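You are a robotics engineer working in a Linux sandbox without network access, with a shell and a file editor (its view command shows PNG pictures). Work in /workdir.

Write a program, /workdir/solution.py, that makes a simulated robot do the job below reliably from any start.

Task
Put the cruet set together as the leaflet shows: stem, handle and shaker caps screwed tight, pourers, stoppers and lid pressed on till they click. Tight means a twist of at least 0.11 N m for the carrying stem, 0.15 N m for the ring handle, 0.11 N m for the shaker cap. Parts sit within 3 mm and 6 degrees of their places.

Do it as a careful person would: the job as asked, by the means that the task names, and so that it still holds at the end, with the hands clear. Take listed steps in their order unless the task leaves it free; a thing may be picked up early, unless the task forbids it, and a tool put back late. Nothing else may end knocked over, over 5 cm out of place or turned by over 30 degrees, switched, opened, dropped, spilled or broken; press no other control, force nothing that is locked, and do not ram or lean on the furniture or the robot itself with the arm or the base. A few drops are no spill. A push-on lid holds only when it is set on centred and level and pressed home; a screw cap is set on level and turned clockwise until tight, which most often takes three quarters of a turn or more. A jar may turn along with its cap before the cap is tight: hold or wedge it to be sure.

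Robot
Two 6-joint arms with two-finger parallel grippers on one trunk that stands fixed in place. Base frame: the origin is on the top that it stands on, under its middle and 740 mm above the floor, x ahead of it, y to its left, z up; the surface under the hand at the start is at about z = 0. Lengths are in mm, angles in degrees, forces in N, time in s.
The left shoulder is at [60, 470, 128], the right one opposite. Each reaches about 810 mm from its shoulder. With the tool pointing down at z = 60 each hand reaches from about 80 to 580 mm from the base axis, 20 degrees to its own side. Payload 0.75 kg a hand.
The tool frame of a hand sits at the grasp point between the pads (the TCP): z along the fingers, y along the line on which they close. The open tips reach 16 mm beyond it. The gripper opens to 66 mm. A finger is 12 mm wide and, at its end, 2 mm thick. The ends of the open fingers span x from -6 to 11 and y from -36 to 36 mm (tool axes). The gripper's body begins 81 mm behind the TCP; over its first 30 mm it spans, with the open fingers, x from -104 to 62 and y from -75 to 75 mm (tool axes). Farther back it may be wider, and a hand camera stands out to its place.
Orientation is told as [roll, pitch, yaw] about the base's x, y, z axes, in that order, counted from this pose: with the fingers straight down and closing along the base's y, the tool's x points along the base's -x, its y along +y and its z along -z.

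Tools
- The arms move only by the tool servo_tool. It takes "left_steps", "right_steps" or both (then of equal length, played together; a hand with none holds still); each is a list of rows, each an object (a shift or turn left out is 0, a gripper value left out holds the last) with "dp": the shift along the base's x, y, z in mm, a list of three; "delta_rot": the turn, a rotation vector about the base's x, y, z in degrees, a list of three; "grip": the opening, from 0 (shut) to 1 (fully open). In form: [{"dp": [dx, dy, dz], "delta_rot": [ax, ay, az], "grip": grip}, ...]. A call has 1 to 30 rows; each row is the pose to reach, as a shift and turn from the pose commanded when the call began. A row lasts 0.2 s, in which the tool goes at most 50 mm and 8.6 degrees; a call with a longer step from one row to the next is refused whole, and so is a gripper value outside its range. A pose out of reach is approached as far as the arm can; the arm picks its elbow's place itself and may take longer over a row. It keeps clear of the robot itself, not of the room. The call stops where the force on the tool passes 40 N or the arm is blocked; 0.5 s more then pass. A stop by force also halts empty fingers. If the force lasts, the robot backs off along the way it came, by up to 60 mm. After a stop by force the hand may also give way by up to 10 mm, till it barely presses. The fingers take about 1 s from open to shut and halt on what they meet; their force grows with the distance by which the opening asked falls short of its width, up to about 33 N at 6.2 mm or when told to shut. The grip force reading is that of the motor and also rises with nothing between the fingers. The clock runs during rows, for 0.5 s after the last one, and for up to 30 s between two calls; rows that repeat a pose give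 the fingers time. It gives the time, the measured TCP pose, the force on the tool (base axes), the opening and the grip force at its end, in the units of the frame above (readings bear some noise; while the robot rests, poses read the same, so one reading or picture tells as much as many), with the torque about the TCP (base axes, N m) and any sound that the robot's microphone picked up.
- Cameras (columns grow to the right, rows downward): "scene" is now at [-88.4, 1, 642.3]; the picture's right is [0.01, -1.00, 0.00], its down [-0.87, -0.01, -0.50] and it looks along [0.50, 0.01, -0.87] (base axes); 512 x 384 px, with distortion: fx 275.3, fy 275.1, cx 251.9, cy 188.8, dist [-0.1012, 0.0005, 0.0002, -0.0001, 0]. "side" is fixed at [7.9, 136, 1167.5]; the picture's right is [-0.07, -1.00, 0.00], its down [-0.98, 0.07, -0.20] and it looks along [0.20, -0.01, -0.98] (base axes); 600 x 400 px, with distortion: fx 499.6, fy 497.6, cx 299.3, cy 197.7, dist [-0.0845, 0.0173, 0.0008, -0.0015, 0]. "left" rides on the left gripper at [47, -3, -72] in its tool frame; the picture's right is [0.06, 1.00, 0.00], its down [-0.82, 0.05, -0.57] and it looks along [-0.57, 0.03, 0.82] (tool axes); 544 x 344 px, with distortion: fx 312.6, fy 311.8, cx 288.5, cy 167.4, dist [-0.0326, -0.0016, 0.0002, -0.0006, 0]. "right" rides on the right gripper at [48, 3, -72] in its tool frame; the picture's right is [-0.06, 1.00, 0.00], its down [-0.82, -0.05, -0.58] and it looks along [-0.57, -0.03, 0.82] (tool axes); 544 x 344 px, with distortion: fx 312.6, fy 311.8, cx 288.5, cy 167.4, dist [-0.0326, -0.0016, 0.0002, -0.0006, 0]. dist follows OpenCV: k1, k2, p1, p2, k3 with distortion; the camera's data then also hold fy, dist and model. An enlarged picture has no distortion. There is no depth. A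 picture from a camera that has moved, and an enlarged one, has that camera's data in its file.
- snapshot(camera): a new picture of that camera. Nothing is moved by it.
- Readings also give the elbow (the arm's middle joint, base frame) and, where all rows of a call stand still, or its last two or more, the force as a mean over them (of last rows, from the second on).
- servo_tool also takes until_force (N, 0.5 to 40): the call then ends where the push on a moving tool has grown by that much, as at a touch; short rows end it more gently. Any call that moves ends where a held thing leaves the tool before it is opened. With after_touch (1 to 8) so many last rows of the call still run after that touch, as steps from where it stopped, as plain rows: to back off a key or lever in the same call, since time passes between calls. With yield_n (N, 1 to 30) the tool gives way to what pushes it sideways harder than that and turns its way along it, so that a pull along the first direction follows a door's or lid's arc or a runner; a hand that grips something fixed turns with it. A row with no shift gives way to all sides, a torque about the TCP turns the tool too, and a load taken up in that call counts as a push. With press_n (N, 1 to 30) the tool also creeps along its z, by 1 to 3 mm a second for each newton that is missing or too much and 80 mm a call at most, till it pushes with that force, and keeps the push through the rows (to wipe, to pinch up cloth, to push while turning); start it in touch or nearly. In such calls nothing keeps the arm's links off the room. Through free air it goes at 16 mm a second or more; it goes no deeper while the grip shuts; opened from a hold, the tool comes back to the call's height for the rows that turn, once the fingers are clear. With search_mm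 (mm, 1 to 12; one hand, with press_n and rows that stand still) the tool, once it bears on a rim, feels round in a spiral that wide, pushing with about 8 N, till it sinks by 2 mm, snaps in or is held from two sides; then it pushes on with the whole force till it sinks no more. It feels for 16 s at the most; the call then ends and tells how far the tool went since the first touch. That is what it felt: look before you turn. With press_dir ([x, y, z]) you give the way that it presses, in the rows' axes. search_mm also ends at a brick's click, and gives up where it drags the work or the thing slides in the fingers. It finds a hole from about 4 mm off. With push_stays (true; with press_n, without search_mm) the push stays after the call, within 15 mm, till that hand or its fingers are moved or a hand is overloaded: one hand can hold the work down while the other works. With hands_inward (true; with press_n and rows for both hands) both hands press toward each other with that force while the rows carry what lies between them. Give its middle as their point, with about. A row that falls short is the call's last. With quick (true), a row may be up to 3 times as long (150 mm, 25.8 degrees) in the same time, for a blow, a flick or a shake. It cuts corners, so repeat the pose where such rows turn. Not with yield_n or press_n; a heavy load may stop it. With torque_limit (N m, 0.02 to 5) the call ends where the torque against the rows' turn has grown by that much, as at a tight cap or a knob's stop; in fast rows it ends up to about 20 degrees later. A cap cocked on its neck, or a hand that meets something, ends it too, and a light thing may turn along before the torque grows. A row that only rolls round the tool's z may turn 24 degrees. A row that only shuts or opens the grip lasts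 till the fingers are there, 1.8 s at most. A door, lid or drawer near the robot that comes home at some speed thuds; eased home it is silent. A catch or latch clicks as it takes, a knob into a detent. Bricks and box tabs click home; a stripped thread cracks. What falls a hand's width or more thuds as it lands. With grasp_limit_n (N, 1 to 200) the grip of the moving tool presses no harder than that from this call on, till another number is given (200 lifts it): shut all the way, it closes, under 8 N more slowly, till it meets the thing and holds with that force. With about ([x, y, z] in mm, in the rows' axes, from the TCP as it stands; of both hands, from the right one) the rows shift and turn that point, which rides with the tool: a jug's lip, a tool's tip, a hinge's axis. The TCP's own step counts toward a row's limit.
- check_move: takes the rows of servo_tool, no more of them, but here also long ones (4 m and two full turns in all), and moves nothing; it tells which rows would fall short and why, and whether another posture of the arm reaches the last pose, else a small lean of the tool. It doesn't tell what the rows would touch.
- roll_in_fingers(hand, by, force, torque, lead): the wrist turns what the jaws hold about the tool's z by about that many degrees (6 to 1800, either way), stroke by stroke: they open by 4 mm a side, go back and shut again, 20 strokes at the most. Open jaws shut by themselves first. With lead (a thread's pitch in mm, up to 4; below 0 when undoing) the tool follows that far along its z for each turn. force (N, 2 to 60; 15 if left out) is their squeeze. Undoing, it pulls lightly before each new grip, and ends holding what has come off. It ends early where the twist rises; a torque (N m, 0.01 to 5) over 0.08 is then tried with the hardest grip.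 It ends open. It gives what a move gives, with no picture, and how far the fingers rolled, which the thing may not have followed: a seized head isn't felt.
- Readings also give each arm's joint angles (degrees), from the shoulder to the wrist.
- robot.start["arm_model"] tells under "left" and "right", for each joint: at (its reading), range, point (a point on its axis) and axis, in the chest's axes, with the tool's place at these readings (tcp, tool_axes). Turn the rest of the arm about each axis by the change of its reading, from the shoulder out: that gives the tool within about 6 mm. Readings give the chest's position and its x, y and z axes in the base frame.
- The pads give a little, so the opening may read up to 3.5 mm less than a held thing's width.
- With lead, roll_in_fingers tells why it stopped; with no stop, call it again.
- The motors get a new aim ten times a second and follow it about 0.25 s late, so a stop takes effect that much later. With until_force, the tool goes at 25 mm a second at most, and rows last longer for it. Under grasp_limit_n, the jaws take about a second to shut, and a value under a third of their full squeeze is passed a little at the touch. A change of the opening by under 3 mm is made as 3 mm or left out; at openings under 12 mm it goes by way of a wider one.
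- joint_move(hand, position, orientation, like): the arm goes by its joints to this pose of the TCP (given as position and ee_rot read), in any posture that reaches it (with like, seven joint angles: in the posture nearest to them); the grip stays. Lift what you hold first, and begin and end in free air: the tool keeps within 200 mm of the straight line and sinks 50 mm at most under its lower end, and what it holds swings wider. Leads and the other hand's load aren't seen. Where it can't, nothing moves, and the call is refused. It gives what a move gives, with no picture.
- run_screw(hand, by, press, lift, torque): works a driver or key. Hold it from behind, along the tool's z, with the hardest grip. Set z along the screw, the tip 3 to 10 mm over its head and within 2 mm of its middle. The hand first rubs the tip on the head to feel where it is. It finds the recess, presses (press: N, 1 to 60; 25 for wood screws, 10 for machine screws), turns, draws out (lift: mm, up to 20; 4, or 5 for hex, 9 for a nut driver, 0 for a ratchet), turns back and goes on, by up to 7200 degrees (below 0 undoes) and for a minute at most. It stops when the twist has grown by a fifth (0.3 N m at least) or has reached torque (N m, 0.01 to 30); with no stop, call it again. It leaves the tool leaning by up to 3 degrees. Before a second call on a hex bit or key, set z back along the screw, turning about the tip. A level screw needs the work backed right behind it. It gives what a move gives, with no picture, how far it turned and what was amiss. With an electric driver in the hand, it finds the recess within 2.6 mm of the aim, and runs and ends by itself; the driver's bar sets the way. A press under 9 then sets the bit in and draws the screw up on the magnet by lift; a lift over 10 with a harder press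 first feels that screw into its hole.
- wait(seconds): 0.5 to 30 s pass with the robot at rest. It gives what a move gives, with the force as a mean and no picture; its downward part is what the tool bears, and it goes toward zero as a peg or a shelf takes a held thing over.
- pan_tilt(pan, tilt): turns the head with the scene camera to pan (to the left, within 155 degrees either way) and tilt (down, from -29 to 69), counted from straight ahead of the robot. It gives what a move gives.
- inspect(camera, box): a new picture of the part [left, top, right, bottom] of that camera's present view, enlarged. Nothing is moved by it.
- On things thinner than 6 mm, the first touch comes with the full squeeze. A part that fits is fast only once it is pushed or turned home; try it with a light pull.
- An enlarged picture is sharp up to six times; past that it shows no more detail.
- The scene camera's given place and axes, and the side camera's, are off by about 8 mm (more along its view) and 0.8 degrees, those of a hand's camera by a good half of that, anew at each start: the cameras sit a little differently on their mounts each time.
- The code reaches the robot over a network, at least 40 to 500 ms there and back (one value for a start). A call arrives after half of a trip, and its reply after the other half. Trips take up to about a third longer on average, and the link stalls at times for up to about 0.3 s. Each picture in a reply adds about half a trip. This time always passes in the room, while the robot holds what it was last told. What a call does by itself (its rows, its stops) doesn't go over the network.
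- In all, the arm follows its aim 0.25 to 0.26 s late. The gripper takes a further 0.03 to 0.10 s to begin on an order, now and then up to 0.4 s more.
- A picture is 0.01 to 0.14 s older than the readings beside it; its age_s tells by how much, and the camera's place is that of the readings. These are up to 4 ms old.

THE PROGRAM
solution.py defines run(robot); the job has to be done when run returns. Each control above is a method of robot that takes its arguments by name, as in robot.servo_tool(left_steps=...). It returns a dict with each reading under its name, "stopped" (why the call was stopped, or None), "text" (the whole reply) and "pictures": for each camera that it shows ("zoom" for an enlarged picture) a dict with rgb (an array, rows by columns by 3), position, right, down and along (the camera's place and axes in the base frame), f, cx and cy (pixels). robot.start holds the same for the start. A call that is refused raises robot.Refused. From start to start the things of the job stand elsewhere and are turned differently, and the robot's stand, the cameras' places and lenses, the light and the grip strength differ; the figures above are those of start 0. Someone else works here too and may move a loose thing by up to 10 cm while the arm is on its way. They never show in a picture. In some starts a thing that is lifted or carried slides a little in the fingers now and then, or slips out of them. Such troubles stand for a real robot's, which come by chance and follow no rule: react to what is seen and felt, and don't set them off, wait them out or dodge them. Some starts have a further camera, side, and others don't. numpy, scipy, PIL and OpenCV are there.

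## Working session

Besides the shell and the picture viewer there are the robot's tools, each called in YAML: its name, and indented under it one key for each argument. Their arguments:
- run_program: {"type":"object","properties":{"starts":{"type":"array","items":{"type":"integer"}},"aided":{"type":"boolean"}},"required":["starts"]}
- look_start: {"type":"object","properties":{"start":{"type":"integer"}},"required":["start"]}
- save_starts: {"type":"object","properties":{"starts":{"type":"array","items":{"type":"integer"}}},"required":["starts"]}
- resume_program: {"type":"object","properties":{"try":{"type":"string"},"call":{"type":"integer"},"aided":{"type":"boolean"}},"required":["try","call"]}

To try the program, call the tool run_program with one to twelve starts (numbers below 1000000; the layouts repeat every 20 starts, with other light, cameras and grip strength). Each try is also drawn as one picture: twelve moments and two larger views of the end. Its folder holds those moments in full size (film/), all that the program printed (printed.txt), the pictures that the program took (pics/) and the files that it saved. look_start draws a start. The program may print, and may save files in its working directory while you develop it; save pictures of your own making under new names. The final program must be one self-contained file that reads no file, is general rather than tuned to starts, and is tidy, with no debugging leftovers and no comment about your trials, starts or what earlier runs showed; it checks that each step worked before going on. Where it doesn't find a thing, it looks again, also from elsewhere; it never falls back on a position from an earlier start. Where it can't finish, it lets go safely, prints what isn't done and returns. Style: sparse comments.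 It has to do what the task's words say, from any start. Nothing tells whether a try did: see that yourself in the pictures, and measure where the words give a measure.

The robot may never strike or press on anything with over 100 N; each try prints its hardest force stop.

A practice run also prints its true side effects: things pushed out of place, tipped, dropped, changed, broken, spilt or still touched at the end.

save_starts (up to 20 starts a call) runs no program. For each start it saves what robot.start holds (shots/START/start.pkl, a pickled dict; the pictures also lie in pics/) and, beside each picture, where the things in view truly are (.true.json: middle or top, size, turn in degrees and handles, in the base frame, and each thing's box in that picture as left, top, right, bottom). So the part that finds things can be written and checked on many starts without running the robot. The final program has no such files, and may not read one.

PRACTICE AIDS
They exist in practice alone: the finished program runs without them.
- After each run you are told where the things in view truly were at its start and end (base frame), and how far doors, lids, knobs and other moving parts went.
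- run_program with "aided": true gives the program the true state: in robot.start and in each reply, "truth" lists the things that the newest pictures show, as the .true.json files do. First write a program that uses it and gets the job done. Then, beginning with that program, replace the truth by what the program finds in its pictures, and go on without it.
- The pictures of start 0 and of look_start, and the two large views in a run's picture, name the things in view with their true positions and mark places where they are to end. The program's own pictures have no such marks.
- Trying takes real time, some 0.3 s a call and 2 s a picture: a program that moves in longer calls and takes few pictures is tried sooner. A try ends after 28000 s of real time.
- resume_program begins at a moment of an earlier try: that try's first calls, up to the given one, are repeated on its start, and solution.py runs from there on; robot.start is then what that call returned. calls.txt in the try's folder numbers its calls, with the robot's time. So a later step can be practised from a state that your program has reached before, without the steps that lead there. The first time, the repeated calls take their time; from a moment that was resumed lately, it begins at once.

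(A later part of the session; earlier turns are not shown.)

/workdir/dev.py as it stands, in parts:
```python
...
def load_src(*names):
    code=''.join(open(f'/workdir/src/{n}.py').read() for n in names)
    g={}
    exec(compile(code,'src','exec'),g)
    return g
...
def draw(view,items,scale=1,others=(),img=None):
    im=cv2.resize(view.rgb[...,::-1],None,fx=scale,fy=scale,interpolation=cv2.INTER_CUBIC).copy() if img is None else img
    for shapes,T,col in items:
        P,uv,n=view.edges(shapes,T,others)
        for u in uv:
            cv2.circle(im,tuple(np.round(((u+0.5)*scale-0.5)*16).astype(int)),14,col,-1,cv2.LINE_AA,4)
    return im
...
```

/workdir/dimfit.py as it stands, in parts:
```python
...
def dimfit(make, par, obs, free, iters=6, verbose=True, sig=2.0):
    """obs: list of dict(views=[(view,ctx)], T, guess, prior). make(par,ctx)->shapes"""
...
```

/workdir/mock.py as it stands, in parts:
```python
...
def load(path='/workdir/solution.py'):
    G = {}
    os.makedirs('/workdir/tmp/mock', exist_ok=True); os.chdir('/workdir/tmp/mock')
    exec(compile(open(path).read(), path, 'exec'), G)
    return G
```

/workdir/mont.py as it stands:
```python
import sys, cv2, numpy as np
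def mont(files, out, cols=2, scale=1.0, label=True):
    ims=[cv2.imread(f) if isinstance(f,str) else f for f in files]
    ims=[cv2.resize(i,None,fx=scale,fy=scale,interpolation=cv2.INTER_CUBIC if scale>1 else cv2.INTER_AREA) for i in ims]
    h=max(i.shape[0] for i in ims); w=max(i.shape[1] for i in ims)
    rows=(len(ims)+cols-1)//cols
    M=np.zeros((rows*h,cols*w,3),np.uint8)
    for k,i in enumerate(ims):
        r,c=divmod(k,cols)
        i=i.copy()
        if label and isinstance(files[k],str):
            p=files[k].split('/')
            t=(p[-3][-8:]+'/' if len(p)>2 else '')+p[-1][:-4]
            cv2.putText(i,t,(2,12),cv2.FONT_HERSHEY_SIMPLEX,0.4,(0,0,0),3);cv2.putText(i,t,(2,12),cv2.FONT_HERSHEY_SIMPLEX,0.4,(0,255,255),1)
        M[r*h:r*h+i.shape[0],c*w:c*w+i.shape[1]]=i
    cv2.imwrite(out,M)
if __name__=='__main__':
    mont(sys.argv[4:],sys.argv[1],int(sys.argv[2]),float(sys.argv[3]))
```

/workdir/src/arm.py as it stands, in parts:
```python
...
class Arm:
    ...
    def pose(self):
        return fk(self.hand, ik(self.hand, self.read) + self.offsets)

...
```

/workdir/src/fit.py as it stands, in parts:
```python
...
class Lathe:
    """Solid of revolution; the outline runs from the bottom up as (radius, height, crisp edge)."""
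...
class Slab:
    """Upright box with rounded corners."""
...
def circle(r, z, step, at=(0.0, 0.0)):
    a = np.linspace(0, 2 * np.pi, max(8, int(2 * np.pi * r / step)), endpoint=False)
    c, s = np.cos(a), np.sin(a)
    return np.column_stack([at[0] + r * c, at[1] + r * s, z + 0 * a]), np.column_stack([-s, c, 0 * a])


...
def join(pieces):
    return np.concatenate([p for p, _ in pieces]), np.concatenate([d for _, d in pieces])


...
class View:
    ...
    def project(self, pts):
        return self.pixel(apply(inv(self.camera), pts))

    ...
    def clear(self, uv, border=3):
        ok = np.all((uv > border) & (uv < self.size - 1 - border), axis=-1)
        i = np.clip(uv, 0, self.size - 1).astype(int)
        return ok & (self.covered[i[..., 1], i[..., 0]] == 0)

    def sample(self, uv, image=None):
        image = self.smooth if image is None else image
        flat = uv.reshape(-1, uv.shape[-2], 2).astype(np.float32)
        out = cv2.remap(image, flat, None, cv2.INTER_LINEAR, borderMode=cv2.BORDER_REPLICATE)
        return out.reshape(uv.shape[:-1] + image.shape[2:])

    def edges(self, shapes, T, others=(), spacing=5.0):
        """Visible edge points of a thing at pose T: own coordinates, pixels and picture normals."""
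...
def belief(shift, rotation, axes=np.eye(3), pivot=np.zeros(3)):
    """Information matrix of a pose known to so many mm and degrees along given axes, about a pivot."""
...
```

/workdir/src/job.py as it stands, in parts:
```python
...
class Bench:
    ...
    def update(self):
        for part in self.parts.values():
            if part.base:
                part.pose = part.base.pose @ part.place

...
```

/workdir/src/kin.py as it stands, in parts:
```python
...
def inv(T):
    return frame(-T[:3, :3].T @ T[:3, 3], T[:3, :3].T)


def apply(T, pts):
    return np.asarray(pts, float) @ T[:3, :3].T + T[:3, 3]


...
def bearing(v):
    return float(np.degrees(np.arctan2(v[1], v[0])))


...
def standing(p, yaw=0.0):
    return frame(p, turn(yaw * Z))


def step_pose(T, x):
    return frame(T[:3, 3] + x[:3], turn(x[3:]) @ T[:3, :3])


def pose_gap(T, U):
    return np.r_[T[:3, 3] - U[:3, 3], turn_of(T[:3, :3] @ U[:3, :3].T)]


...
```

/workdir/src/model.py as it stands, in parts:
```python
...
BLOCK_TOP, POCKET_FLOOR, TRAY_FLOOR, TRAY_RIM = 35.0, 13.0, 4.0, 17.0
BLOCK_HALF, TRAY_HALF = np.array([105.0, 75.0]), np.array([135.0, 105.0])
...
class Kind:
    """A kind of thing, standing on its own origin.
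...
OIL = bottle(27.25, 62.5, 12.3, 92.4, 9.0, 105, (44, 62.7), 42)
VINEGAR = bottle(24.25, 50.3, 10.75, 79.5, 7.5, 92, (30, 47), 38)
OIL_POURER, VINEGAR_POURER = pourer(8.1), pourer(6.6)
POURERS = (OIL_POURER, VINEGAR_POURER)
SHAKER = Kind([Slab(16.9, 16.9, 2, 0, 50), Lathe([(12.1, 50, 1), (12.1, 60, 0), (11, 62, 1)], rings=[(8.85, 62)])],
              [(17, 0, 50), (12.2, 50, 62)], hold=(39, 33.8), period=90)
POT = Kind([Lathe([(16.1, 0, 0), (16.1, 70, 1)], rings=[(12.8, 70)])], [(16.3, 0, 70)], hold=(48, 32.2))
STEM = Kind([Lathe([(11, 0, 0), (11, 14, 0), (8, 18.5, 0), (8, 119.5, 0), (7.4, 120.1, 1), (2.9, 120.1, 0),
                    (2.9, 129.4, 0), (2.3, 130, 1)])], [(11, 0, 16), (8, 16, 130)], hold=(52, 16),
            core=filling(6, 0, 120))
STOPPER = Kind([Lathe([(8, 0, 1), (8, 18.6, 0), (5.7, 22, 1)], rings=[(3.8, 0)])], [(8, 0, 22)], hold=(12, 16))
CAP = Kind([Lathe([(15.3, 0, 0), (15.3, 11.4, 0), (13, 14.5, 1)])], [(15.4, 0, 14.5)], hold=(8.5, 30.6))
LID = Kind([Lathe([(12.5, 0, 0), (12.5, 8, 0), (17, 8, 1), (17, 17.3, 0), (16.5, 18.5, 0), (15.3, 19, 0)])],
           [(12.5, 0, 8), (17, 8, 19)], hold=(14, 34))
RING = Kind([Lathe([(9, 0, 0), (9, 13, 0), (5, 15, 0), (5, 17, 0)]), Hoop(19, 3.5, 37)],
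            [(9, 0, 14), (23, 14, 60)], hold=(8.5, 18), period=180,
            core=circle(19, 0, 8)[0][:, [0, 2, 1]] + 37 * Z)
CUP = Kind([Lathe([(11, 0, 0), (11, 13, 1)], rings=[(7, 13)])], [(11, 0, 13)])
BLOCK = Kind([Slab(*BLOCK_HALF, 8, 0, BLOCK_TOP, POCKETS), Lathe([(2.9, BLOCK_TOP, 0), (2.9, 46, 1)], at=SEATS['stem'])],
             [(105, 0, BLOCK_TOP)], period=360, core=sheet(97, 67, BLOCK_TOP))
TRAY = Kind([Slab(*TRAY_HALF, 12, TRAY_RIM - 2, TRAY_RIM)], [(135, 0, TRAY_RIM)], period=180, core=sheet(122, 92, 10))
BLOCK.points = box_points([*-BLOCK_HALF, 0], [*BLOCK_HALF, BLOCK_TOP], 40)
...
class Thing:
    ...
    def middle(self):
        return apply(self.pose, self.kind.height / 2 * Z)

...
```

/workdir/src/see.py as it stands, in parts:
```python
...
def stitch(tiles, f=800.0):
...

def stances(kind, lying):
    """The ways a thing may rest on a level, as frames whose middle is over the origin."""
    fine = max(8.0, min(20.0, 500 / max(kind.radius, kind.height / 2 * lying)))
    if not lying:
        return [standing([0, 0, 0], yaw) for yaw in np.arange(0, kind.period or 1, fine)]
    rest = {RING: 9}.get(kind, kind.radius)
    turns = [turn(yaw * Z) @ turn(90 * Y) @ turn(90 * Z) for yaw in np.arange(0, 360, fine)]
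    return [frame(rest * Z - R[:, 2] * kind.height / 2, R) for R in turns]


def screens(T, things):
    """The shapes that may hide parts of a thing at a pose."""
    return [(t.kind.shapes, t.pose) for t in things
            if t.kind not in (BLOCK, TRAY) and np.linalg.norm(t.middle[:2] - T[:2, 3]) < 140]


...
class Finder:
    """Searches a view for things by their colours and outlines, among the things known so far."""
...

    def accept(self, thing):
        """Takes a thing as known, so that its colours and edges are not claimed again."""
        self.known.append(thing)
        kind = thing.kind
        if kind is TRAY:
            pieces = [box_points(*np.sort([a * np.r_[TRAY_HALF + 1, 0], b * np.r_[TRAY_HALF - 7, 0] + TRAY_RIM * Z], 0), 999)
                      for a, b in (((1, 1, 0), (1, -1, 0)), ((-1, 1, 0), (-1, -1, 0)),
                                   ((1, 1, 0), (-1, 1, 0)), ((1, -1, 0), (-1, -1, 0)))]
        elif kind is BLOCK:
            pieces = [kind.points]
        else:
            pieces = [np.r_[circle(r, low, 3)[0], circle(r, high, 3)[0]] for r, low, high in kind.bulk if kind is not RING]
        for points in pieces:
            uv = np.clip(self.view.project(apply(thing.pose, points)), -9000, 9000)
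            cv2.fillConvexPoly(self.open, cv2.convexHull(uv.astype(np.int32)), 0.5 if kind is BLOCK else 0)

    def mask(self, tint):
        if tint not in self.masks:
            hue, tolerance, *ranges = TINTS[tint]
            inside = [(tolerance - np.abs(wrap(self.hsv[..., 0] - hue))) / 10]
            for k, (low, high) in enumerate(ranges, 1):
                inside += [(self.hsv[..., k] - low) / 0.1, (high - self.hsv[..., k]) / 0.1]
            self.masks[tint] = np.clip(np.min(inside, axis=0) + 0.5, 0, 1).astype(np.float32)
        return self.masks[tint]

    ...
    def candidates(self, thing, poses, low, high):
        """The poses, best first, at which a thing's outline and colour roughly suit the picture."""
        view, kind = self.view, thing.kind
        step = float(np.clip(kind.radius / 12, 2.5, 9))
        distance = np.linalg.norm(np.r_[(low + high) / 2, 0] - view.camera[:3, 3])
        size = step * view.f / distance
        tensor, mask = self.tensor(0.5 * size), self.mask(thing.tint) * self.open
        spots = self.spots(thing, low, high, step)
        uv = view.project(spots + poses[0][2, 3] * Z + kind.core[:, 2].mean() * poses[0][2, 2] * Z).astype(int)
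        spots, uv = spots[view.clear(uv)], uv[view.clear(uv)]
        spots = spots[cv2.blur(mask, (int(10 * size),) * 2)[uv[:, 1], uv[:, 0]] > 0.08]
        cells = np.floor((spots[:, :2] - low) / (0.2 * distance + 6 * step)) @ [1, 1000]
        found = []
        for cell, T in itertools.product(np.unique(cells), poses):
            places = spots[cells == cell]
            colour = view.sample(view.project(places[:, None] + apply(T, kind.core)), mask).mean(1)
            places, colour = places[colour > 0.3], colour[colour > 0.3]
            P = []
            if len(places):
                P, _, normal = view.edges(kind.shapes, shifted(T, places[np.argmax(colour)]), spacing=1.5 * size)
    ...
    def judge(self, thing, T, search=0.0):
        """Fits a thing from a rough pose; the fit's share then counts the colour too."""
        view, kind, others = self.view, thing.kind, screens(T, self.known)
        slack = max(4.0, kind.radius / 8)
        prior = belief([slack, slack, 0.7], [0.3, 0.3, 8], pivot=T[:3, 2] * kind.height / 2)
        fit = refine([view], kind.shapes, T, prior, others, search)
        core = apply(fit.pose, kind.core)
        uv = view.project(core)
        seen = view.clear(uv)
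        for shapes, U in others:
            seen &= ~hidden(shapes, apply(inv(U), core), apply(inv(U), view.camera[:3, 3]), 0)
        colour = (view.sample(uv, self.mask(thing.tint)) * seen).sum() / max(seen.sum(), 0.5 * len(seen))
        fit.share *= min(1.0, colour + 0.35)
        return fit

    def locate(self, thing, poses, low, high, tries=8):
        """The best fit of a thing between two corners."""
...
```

View /workdir/tmp/a.png

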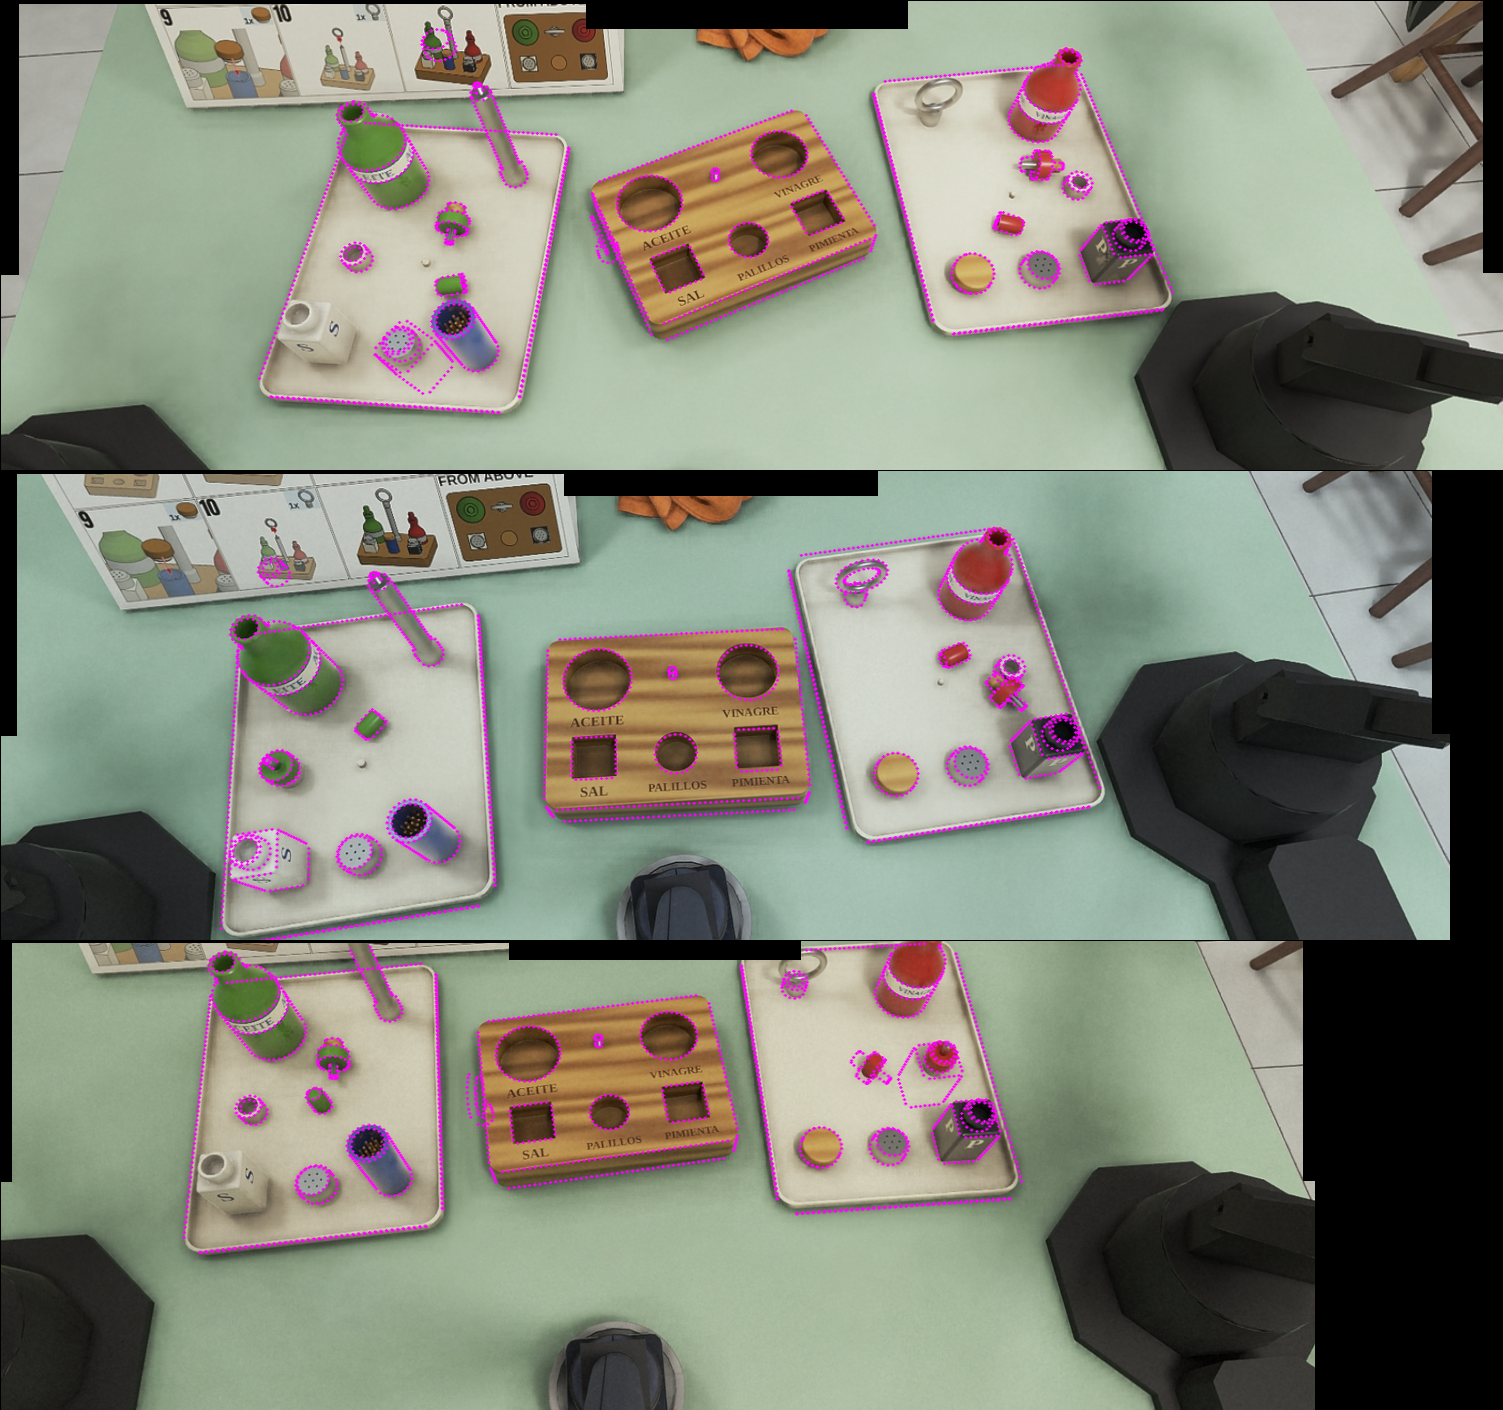

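```bash
cd /workdir; python3 - <<'E'
s=open('src/see.py').read()
a=s.index('    def accept(self');b=s.index('    def mask(self')
s=s[:a]+'''    def accept(self, thing):
        """Takes a thing as known, so that its colour and its edges are not claimed again."""
        self.known.append(thing)
        view, kind = self.view, thing.kind
        width = view.f / np.linalg.norm(thing.middle - view.camera[:3, 3])
        for uv in view.edges(kind.shapes, thing.pose, spacing=2)[1]:
            cv2.circle(self.open, uv.astype(int).tolist(), int(3 * width + 0.5), 0, -1)
        for r, low, high in kind.bulk if kind not in (BLOCK, TRAY, RING) else ():
            uv = view.project(apply(thing.pose, np.r_[circle(r, low, 3)[0], circle(r, high, 3)[0]]))
            cv2.fillConvexPoly(self.open, cv2.convexHull(np.clip(uv, -9000, 9000).astype(np.int32)), 0)

'''+s[b:]
s=s.replace("""        uv = view.project(spots + poses[0][2, 3] * Z + kind.core[:, 2].mean() * poses[0][2, 2] * Z).astype(int)
        spots, uv = spots[view.clear(uv)], uv[view.clear(uv)]
        spots = spots[cv2.blur(mask, (int(10 * size),) * 2)[uv[:, 1], uv[:, 0]] > 0.08]
""","""        uv = view.project(spots + apply(poses[0], kind.core)[:, 2].mean() * Z).astype(int)
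        spots, uv = spots[view.clear(uv)], uv[view.clear(uv)]
        spots = spots[cv2.blur(mask, (int(20 * size),) * 2)[uv[:, 1], uv[:, 0]] > 0.04]
""")
s=s.replace("""        slack = max(4.0, kind.radius / 8)
        prior = belief([slack, slack, 0.7], [0.3, 0.3, 8], pivot=T[:3, 2] * kind.height / 2)
""","""        if kind in (BLOCK, TRAY):
            prior = belief(12, [1, 1, 8])
        else:
            prior = belief([4, 4, 1], [0.4, 0.4, 8], pivot=T[:3, 2] * kind.height / 2)
""")
s=s.replace("""        fit.share *= min(1.0, colour + 0.35)
""","""        uv = view.edges(kind.shapes, fit.pose, others)[1]
        unclaimed = view.sample(uv, self.open).mean() if len(uv) else 0.0
        fit.share *= min(1.0, colour + 0.35) * min(1.0, unclaimed + 0.35)
""")
s=s.replace('''def stances(''','''def level(view, fits, block=None):
    """Corrects a view's camera so that the block and the trays lie flat, and the block where it is known to be."""
    flat = [standing([*f.pose[:2, 3], 0], bearing(f.pose[:, 0])) for f in fits]
    weights = [np.linalg.cholesky(np.linalg.inv(np.linalg.inv(f.information + 1e-6 * np.eye(6))
                                                + np.diag([0.1, 0.1, 0.5, 0.01, 0.01, 0.01]))).T for f in fits]

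    def misfit(x):
        change = step_pose(view.camera, x[:6]) @ inv(view.camera)
        poses = [step_pose(T, np.r_[d[:2], 0, 0, 0, d[2]]) for T, d in zip(flat, x[6:].reshape(-1, 3))]
        out = [x[:6] / [10, 10, 10, 1, 1, 1], *(w @ pose_gap(inv(change) @ T, f.pose) for w, T, f in zip(weights, poses, fits))]
        return np.concatenate(out + ([] if block is None else [pose_gap(poses[0], block) / 0.2]))

    x = optimize.least_squares(misfit, np.zeros(6 + 3 * len(fits)), loss='soft_l1').x
    view.camera = step_pose(view.camera, x[:6])
    return [step_pose(T, np.r_[d[:2], 0, 0, 0, d[2]]) for T, d in zip(flat, x[6:].reshape(-1, 3))]


def stances(''')
open('src/see.py','w').write(s)
s=open('src/model.py').read()
s=s.replace("TRAY = Kind([Slab(*TRAY_HALF, 12, TRAY_RIM - 2, TRAY_RIM)]","TRAY = Kind([Slab(*TRAY_HALF, 12, TRAY_RIM - 1, TRAY_RIM)]")
open('src/model.py','w').write(s)
E
cat > tmp/s1.py <<'E'
from dev import *
import glob,time
G=load_src('kin','fit','model','arm','plan','see'); globals().update(G)
LIST=[('oil cruet',OIL,'green'),('vinegar cruet',VINEGAR,'red'),('pepper shaker',SHAKER,'black'),('pot',POT,'blue'),('lid',LID,'wood'),('oil pourer',OIL_POURER,'green'),('vinegar pourer',VINEGAR_POURER,'red'),('oil stopper',STOPPER,'green'),('vinegar stopper',STOPPER,'red'),('stem',STEM,'steel'),('cap',CAP,'grey'),('cap',CAP,'grey'),('salt shaker',SHAKER,'white'),('ring',RING,'steel'),('cup',CUP,'pale'),('cup',CUP,'pale')]
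ims=[]; OBS={}
for f in [g for g in sorted(glob.glob('runs/019*/tiles.pkl')) if int(g[14:17]) in A]:
    D=pickle.load(open(f,'rb'))
    for p in D['tiles']: p['rgb']=cv2.imdecode(p['rgb'],1)
    tr=D['truth']; tr=tr['things'] if isinstance(tr,dict) else tr
    if isinstance(tr[0],list): tr=tr[0]
    v=stitch(D['tiles']); F=Finder(v); out=[]; t0=time.time(); im=None; fits=[]
    for n,k,tint in [('block',BLOCK,'wood'),('tray',TRAY,'white'),('tray',TRAY,'white')]:
        t=Thing(n,k,tint); fit=F.locate(t,stances(k,False),(60,-450),(500,450)); t.pose=fit.pose; F.accept(t); fits.append(fit); out.append(f'{n} {fit.share:.2f}')
    b=[x for x in tr if x['name']=='cruet block'][0]; TB=standing([*b['centre'][:2],0],b['yaw']); c0=v.camera
    out.append(str(pose_gap(fits[0].pose,TB).round(1)))
    for t,T in zip(F.known,level(v,fits,TB)): t.pose=T; im=draw(v,[(t.kind.shapes,T,(255,0,255))],img=im)
    far=max(t.pose[0,3] for t in F.known[1:])+150
    for n,k,tint in LIST:
        t1=time.time()
        t=Thing(n,k,tint); poses=stances(k,False)+(stances(k,True) if k in (*POURERS,STOPPER) else [])
        fit=F.locate(t,poses,(20,-520),(far,520))
        if fit.pose is None: out.append(n+' none'); continue
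        t.pose=fit.pose
        c=[x for x in tr if n in x['name'] and 'size' in x]
        e=min([np.linalg.norm(np.array(x['centre'][:2])-t.middle[:2]) for x in c],default=-1)
        if fit.share>0.3: OBS.setdefault(n,[]).append(dict(views=[(v,None)],T=t.pose,guess=t.pose,prior=belief([4,4,.3],[.1,.1,8]),others=screens(t.pose,F.known))); F.accept(t)
        out.append(f'{n[:3]+n.split()[-1][:2]} {fit.share:.2f}/{e:.0f}{"!" if e>8 else ""}')
        im=draw(v,[(k.shapes,t.pose,(255,0,255) if fit.share>0.3 else (0,255,255))],img=im)
    print(f[5:17],f'{time.time()-t0:.1f}s',' '.join(out)); ims.append(im[:470])
mont(ims[:3],'tmp/a.png',1,1.0)
E
cat > tmp/s2.py <<'E'
from dimfit import dimfit
def bott(r,H):
    def make(p,c):
        neck=p['neck'];rise=p['nz']-p['sz']
        curve=[(r+(neck-r)*k,p['sz']+rise*t,0) for t,k in ((0,0),(0.24,p['k1']/20),(0.55,p['k2']/20),(0.77,p['k3']/20),(1,1))]
        return [Lathe([(r-1.5,0,0),(r,1.5,0),*curve,(neck,H-1,0),(neck-.9,H,0)],rings=[(p['bore'],H),(r+.1,p['l0']),(r+.1,p['l1'])])]
    return make
for l0,l1 in ((33,52),(37,57)):
    dimfit(bott(27.25,105),dict(neck=12.3,nz=92.4,sz=62.5,k1=1.8,k2=11,k3=17.6,bore=9,l0=l0,l1=l1),OBS['oil cruet'],['nz','sz','k1','k2','k3','l0','l1'])
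dimfit(bott(24.25,92),dict(neck=10.75,nz=79.5,sz=50.3,k1=1.8,k2=11,k3=17.6,bore=7.5,l0=30,l1=47),OBS['vinegar cruet'],['nz','sz','k1','k2','k3','l0','l1'])
dimfit(lambda p,c:[Lathe([(p['r'],0,0),(p['r'],p['H'],1)],rings=[(p['ri'],p['H'])])],dict(r=16.1,H=70,ri=12.8),OBS['pot'],['r','H','ri'])
dimfit(lambda p,c:[Lathe([(p['r'],0,0),(p['r'],p['H'],1)],rings=[(p['ri'],p['H'])])],dict(r=11,H=13,ri=7),OBS['cup'],['r','H','ri'])
E
(echo "A=range(120,133)"; cat tmp/s1.py tmp/s2.py) | python3 -
```

```text
019_start120 5.9s block 0.90 tray 0.93 tray 0.80 [ 2.8 -1.8 -2.5 -0.2 -0.4  0.4] oilcr 0.58/7 vincr 0.26/18! pepsh 0.60/4 potpo 0.69/3 lidli 0.81/2 oilpo 0.70/7 vinpo 0.80/3 oilst 0.89/5 vinst 0.86/3 stest 0.85/5 capca 0.77/3 capca 0.59/4 salsh 0.67/6 rinri 0.40/320! cupcu 0.75/-1 cupcu 0.38/-1
019_start121 6.0s block 0.85 tray 0.88 tray 0.88 [-14.7  11.    1.6   0.4   0.7  -0.5] oilcr 0.51/2 vincr 0.77/2 pepsh 0.56/2 potpo 0.66/1 lidli 0.75/2 oilpo 0.73/3 vinpo 0.78/2 oilst 0.81/3 vinst 0.84/2 stest 0.77/2 capca 0.81/2 capca 0.58/2 salsh 0.64/3 rinri 0.84/2 cupcu 0.72/-1 cupcu 0.36/-1
019_start122 6.5s block 0.85 tray 0.96 tray 0.91 [ 10.  -12.6  -8.4  -0.5  -0.2  -0.6] oilcr 0.53/2 vincr 0.79/6 pepsh 0.65/7 potpo 0.79/2 lidli 0.80/4 oilpo 0.71/2 vinpo 0.82/7 oilst 0.82/4 vinst 0.87/5 stest 0.36/114! capca 0.78/5 capca 0.65/2 salsh 0.78/2 rinri 0.88/5 cupcu 0.70/-1 cupcu 0.54/-1
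019_start124 6.4s block 0.84 tray 0.94 tray 0.90 [  0.3 -12.6   6.1  -0.5  -0.5  -0.5] oilcr 0.57/3 vincr 0.81/5 pepsh 0.64/5 potpo 0.76/3 lidli 0.70/2 oilpo 0.75/3 vinpo 0.83/6 oilst 0.89/3 vinst 0.86/4 stest 0.88/2 capca 0.80/3 capca 0.74/2 salsh 0.74/3 rinri 0.85/6 cupcu 0.70/-1 cupcu 0.42/-1
019_start125 5.4s block 0.89 tray 0.89 tray 0.83 [ 0.2  1.9 -1.4  0.5 -0.2 -0.6] oilcr 0.53/1 vincr 0.81/2 pepsh 0.59/1 potpo 0.57/0 lidli 0.79/1 oilpo 0.78/1 vinpo 0.83/2 oilst 0.81/1 vinst 0.90/1 stest 0.83/0 capca 0.76/1 capca 0.48/202! salsh 0.68/1 rinri 0.46/336! cupcu 0.42/-1 cupcu 0.33/-1
019_start126 5.7s block 0.86 tray 0.94 tray 0.77 [-18.   11.    8.4   0.2  -0.   -0.1] oilcr 0.56/5 vincr 0.78/6 pepsh 0.71/6 potpo 0.69/4 lidli 0.72/4 oilpo 0.76/6 vinpo 0.87/7 oilst 0.92/4 vinst 0.92/6 stest 0.80/6 capca 0.72/5 capca 0.51/4 salsh 0.71/6 rinri 0.86/6 cupcu 0.41/-1 cupcu 0.39/-1
019_start127 6.1s block 0.88 tray 0.88 tray 0.88 [-4.1 -2.6 11.7  0.5 -0.5 -1.1] oilcr 0.56/6 vincr 0.78/8 pepsh 0.67/8 potpo 0.63/4 lidli 0.82/5 oilpo 0.80/5 vinpo 0.72/9! oilst 0.74/4 vinst 0.79/5 stest 0.81/4 capca 0.81/6 capca 0.66/5 salsh 0.65/7 rinri 0.83/6 cupcu 0.81/-1 cupcu 0.70/-1
019_start128 5.8s block 0.88 tray 0.94 tray 0.93 [-9.5 -0.8  4.6  0.   0.3  1. ] oilcr 0.54/6 vincr 0.80/7 pepsh 0.63/6 potpo 0.56/4 lidli 0.79/4 oilpo 0.78/7 vinpo 0.90/5 oilst 0.77/5 vinst 0.95/6 stest 0.77/5 capca 0.76/4 capca 0.52/5 salsh 0.68/6 rinri 0.85/6 cupcu 0.72/-1 cupcu 0.33/-1
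019_start129 5.8s block 0.88 tray 0.93 tray 0.92 [-5.7  4.5  1.6  0.   0.1  0.5] oilcr 0.59/5 vincr 0.79/7 pepsh 0.63/7 potpo 0.55/3 lidli 0.77/4 oilpo 0.76/5 vinpo 0.85/7 oilst 0.84/4 vinst 0.85/5 stest 0.83/5 capca 0.75/5 capca 0.56/4 salsh 0.76/5 rinri 0.86/6 cupcu 0.72/-1 cupcu 0.38/-1
019_start130 4.8s block 0.88 tray 0.95 tray 0.90 [-15.9  -1.2 -11.4  -0.2   0.6   0.3] oilcr 0.52/2 vincr 0.79/2 pepsh 0.61/2 potpo 0.49/1 lidli 0.90/1 oilpo 0.78/3 vinpo 0.81/2 oilst 0.90/1 vinst 0.84/3 stest 0.84/2 capca 0.63/2 capca 0.59/199! salsh 0.74/2 rinri 0.45/525! cupcu 0.72/-1 cupcu 0.45/-1
019_start131 5.3s block 0.88 tray 0.95 tray 0.89 [-2.4  4.7 -9.2  0.2  0.5  0.3] oilcr 0.56/2 vincr 0.78/3 pepsh 0.69/3 potpo 0.64/3 lidli 0.80/2 oilpo 0.74/3 vinpo 0.76/3 oilst 0.91/2 vinst 0.87/2 stest 0.89/1 capca 0.68/3 capca 0.67/3 salsh 0.66/4 rinri 0.83/3 cupcu 0.71/-1 cupcu 0.41/-1
019_start132 5.4s block 0.85 tray 0.94 tray 0.91 [-2.3  6.6 -3.8  0.4 -0.1 -0.8] oilcr 0.51/2 vincr 0.79/2 pepsh 0.59/3 potpo 0.60/1 lidli 0.71/1 oilpo 0.82/2 vinpo 0.82/3 oilst 0.90/2 vinst 0.83/1 stest 0.85/2 capca 0.72/2 capca 0.61/2 salsh 0.69/2 rinri 0.85/2 cupcu 0.70/-1 cupcu 0.33/-1
share 0.60 nz=92.10(1.27) sz=59.64(0.67) k1=0.82(0.33) k2=10.87(0.94) k3=18.39(0.63) l0=32.08(0.72) l1=50.78(0.47)
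share 0.77 nz=91.89(1.25) sz=59.25(0.57) k1=0.80(0.31) k2=10.95(0.96) k3=18.37(0.61) l0=43.96(0.24) l1=59.24(0.23)
share 0.83 nz=79.06(1.22) sz=48.46(1.06) k1=2.00(0.58) k2=11.42(0.85) k3=17.14(0.73) l0=31.08(0.28) l1=46.43(0.27)
share 0.74 r=15.97(0.07) H=70.22(0.38) ri=12.87(0.08)
share 0.57 r=10.33(0.10) H=13.06(0.39) ri=6.81(0.15)
```

```bash
cd /workdir; ls; wc -l src/*.py
```

```text
build.py
dev.py
dimfit.py
exp
mock.py
mont.py
pics
runs
shots
solution.py
src
start0
tmp
  176 src/arm.py
  108 src/devhook.py
  278 src/fit.py
  425 src/job.py
  144 src/kin.py
  160 src/model.py
  115 src/plan.py
  198 src/see.py
 1604 total
```

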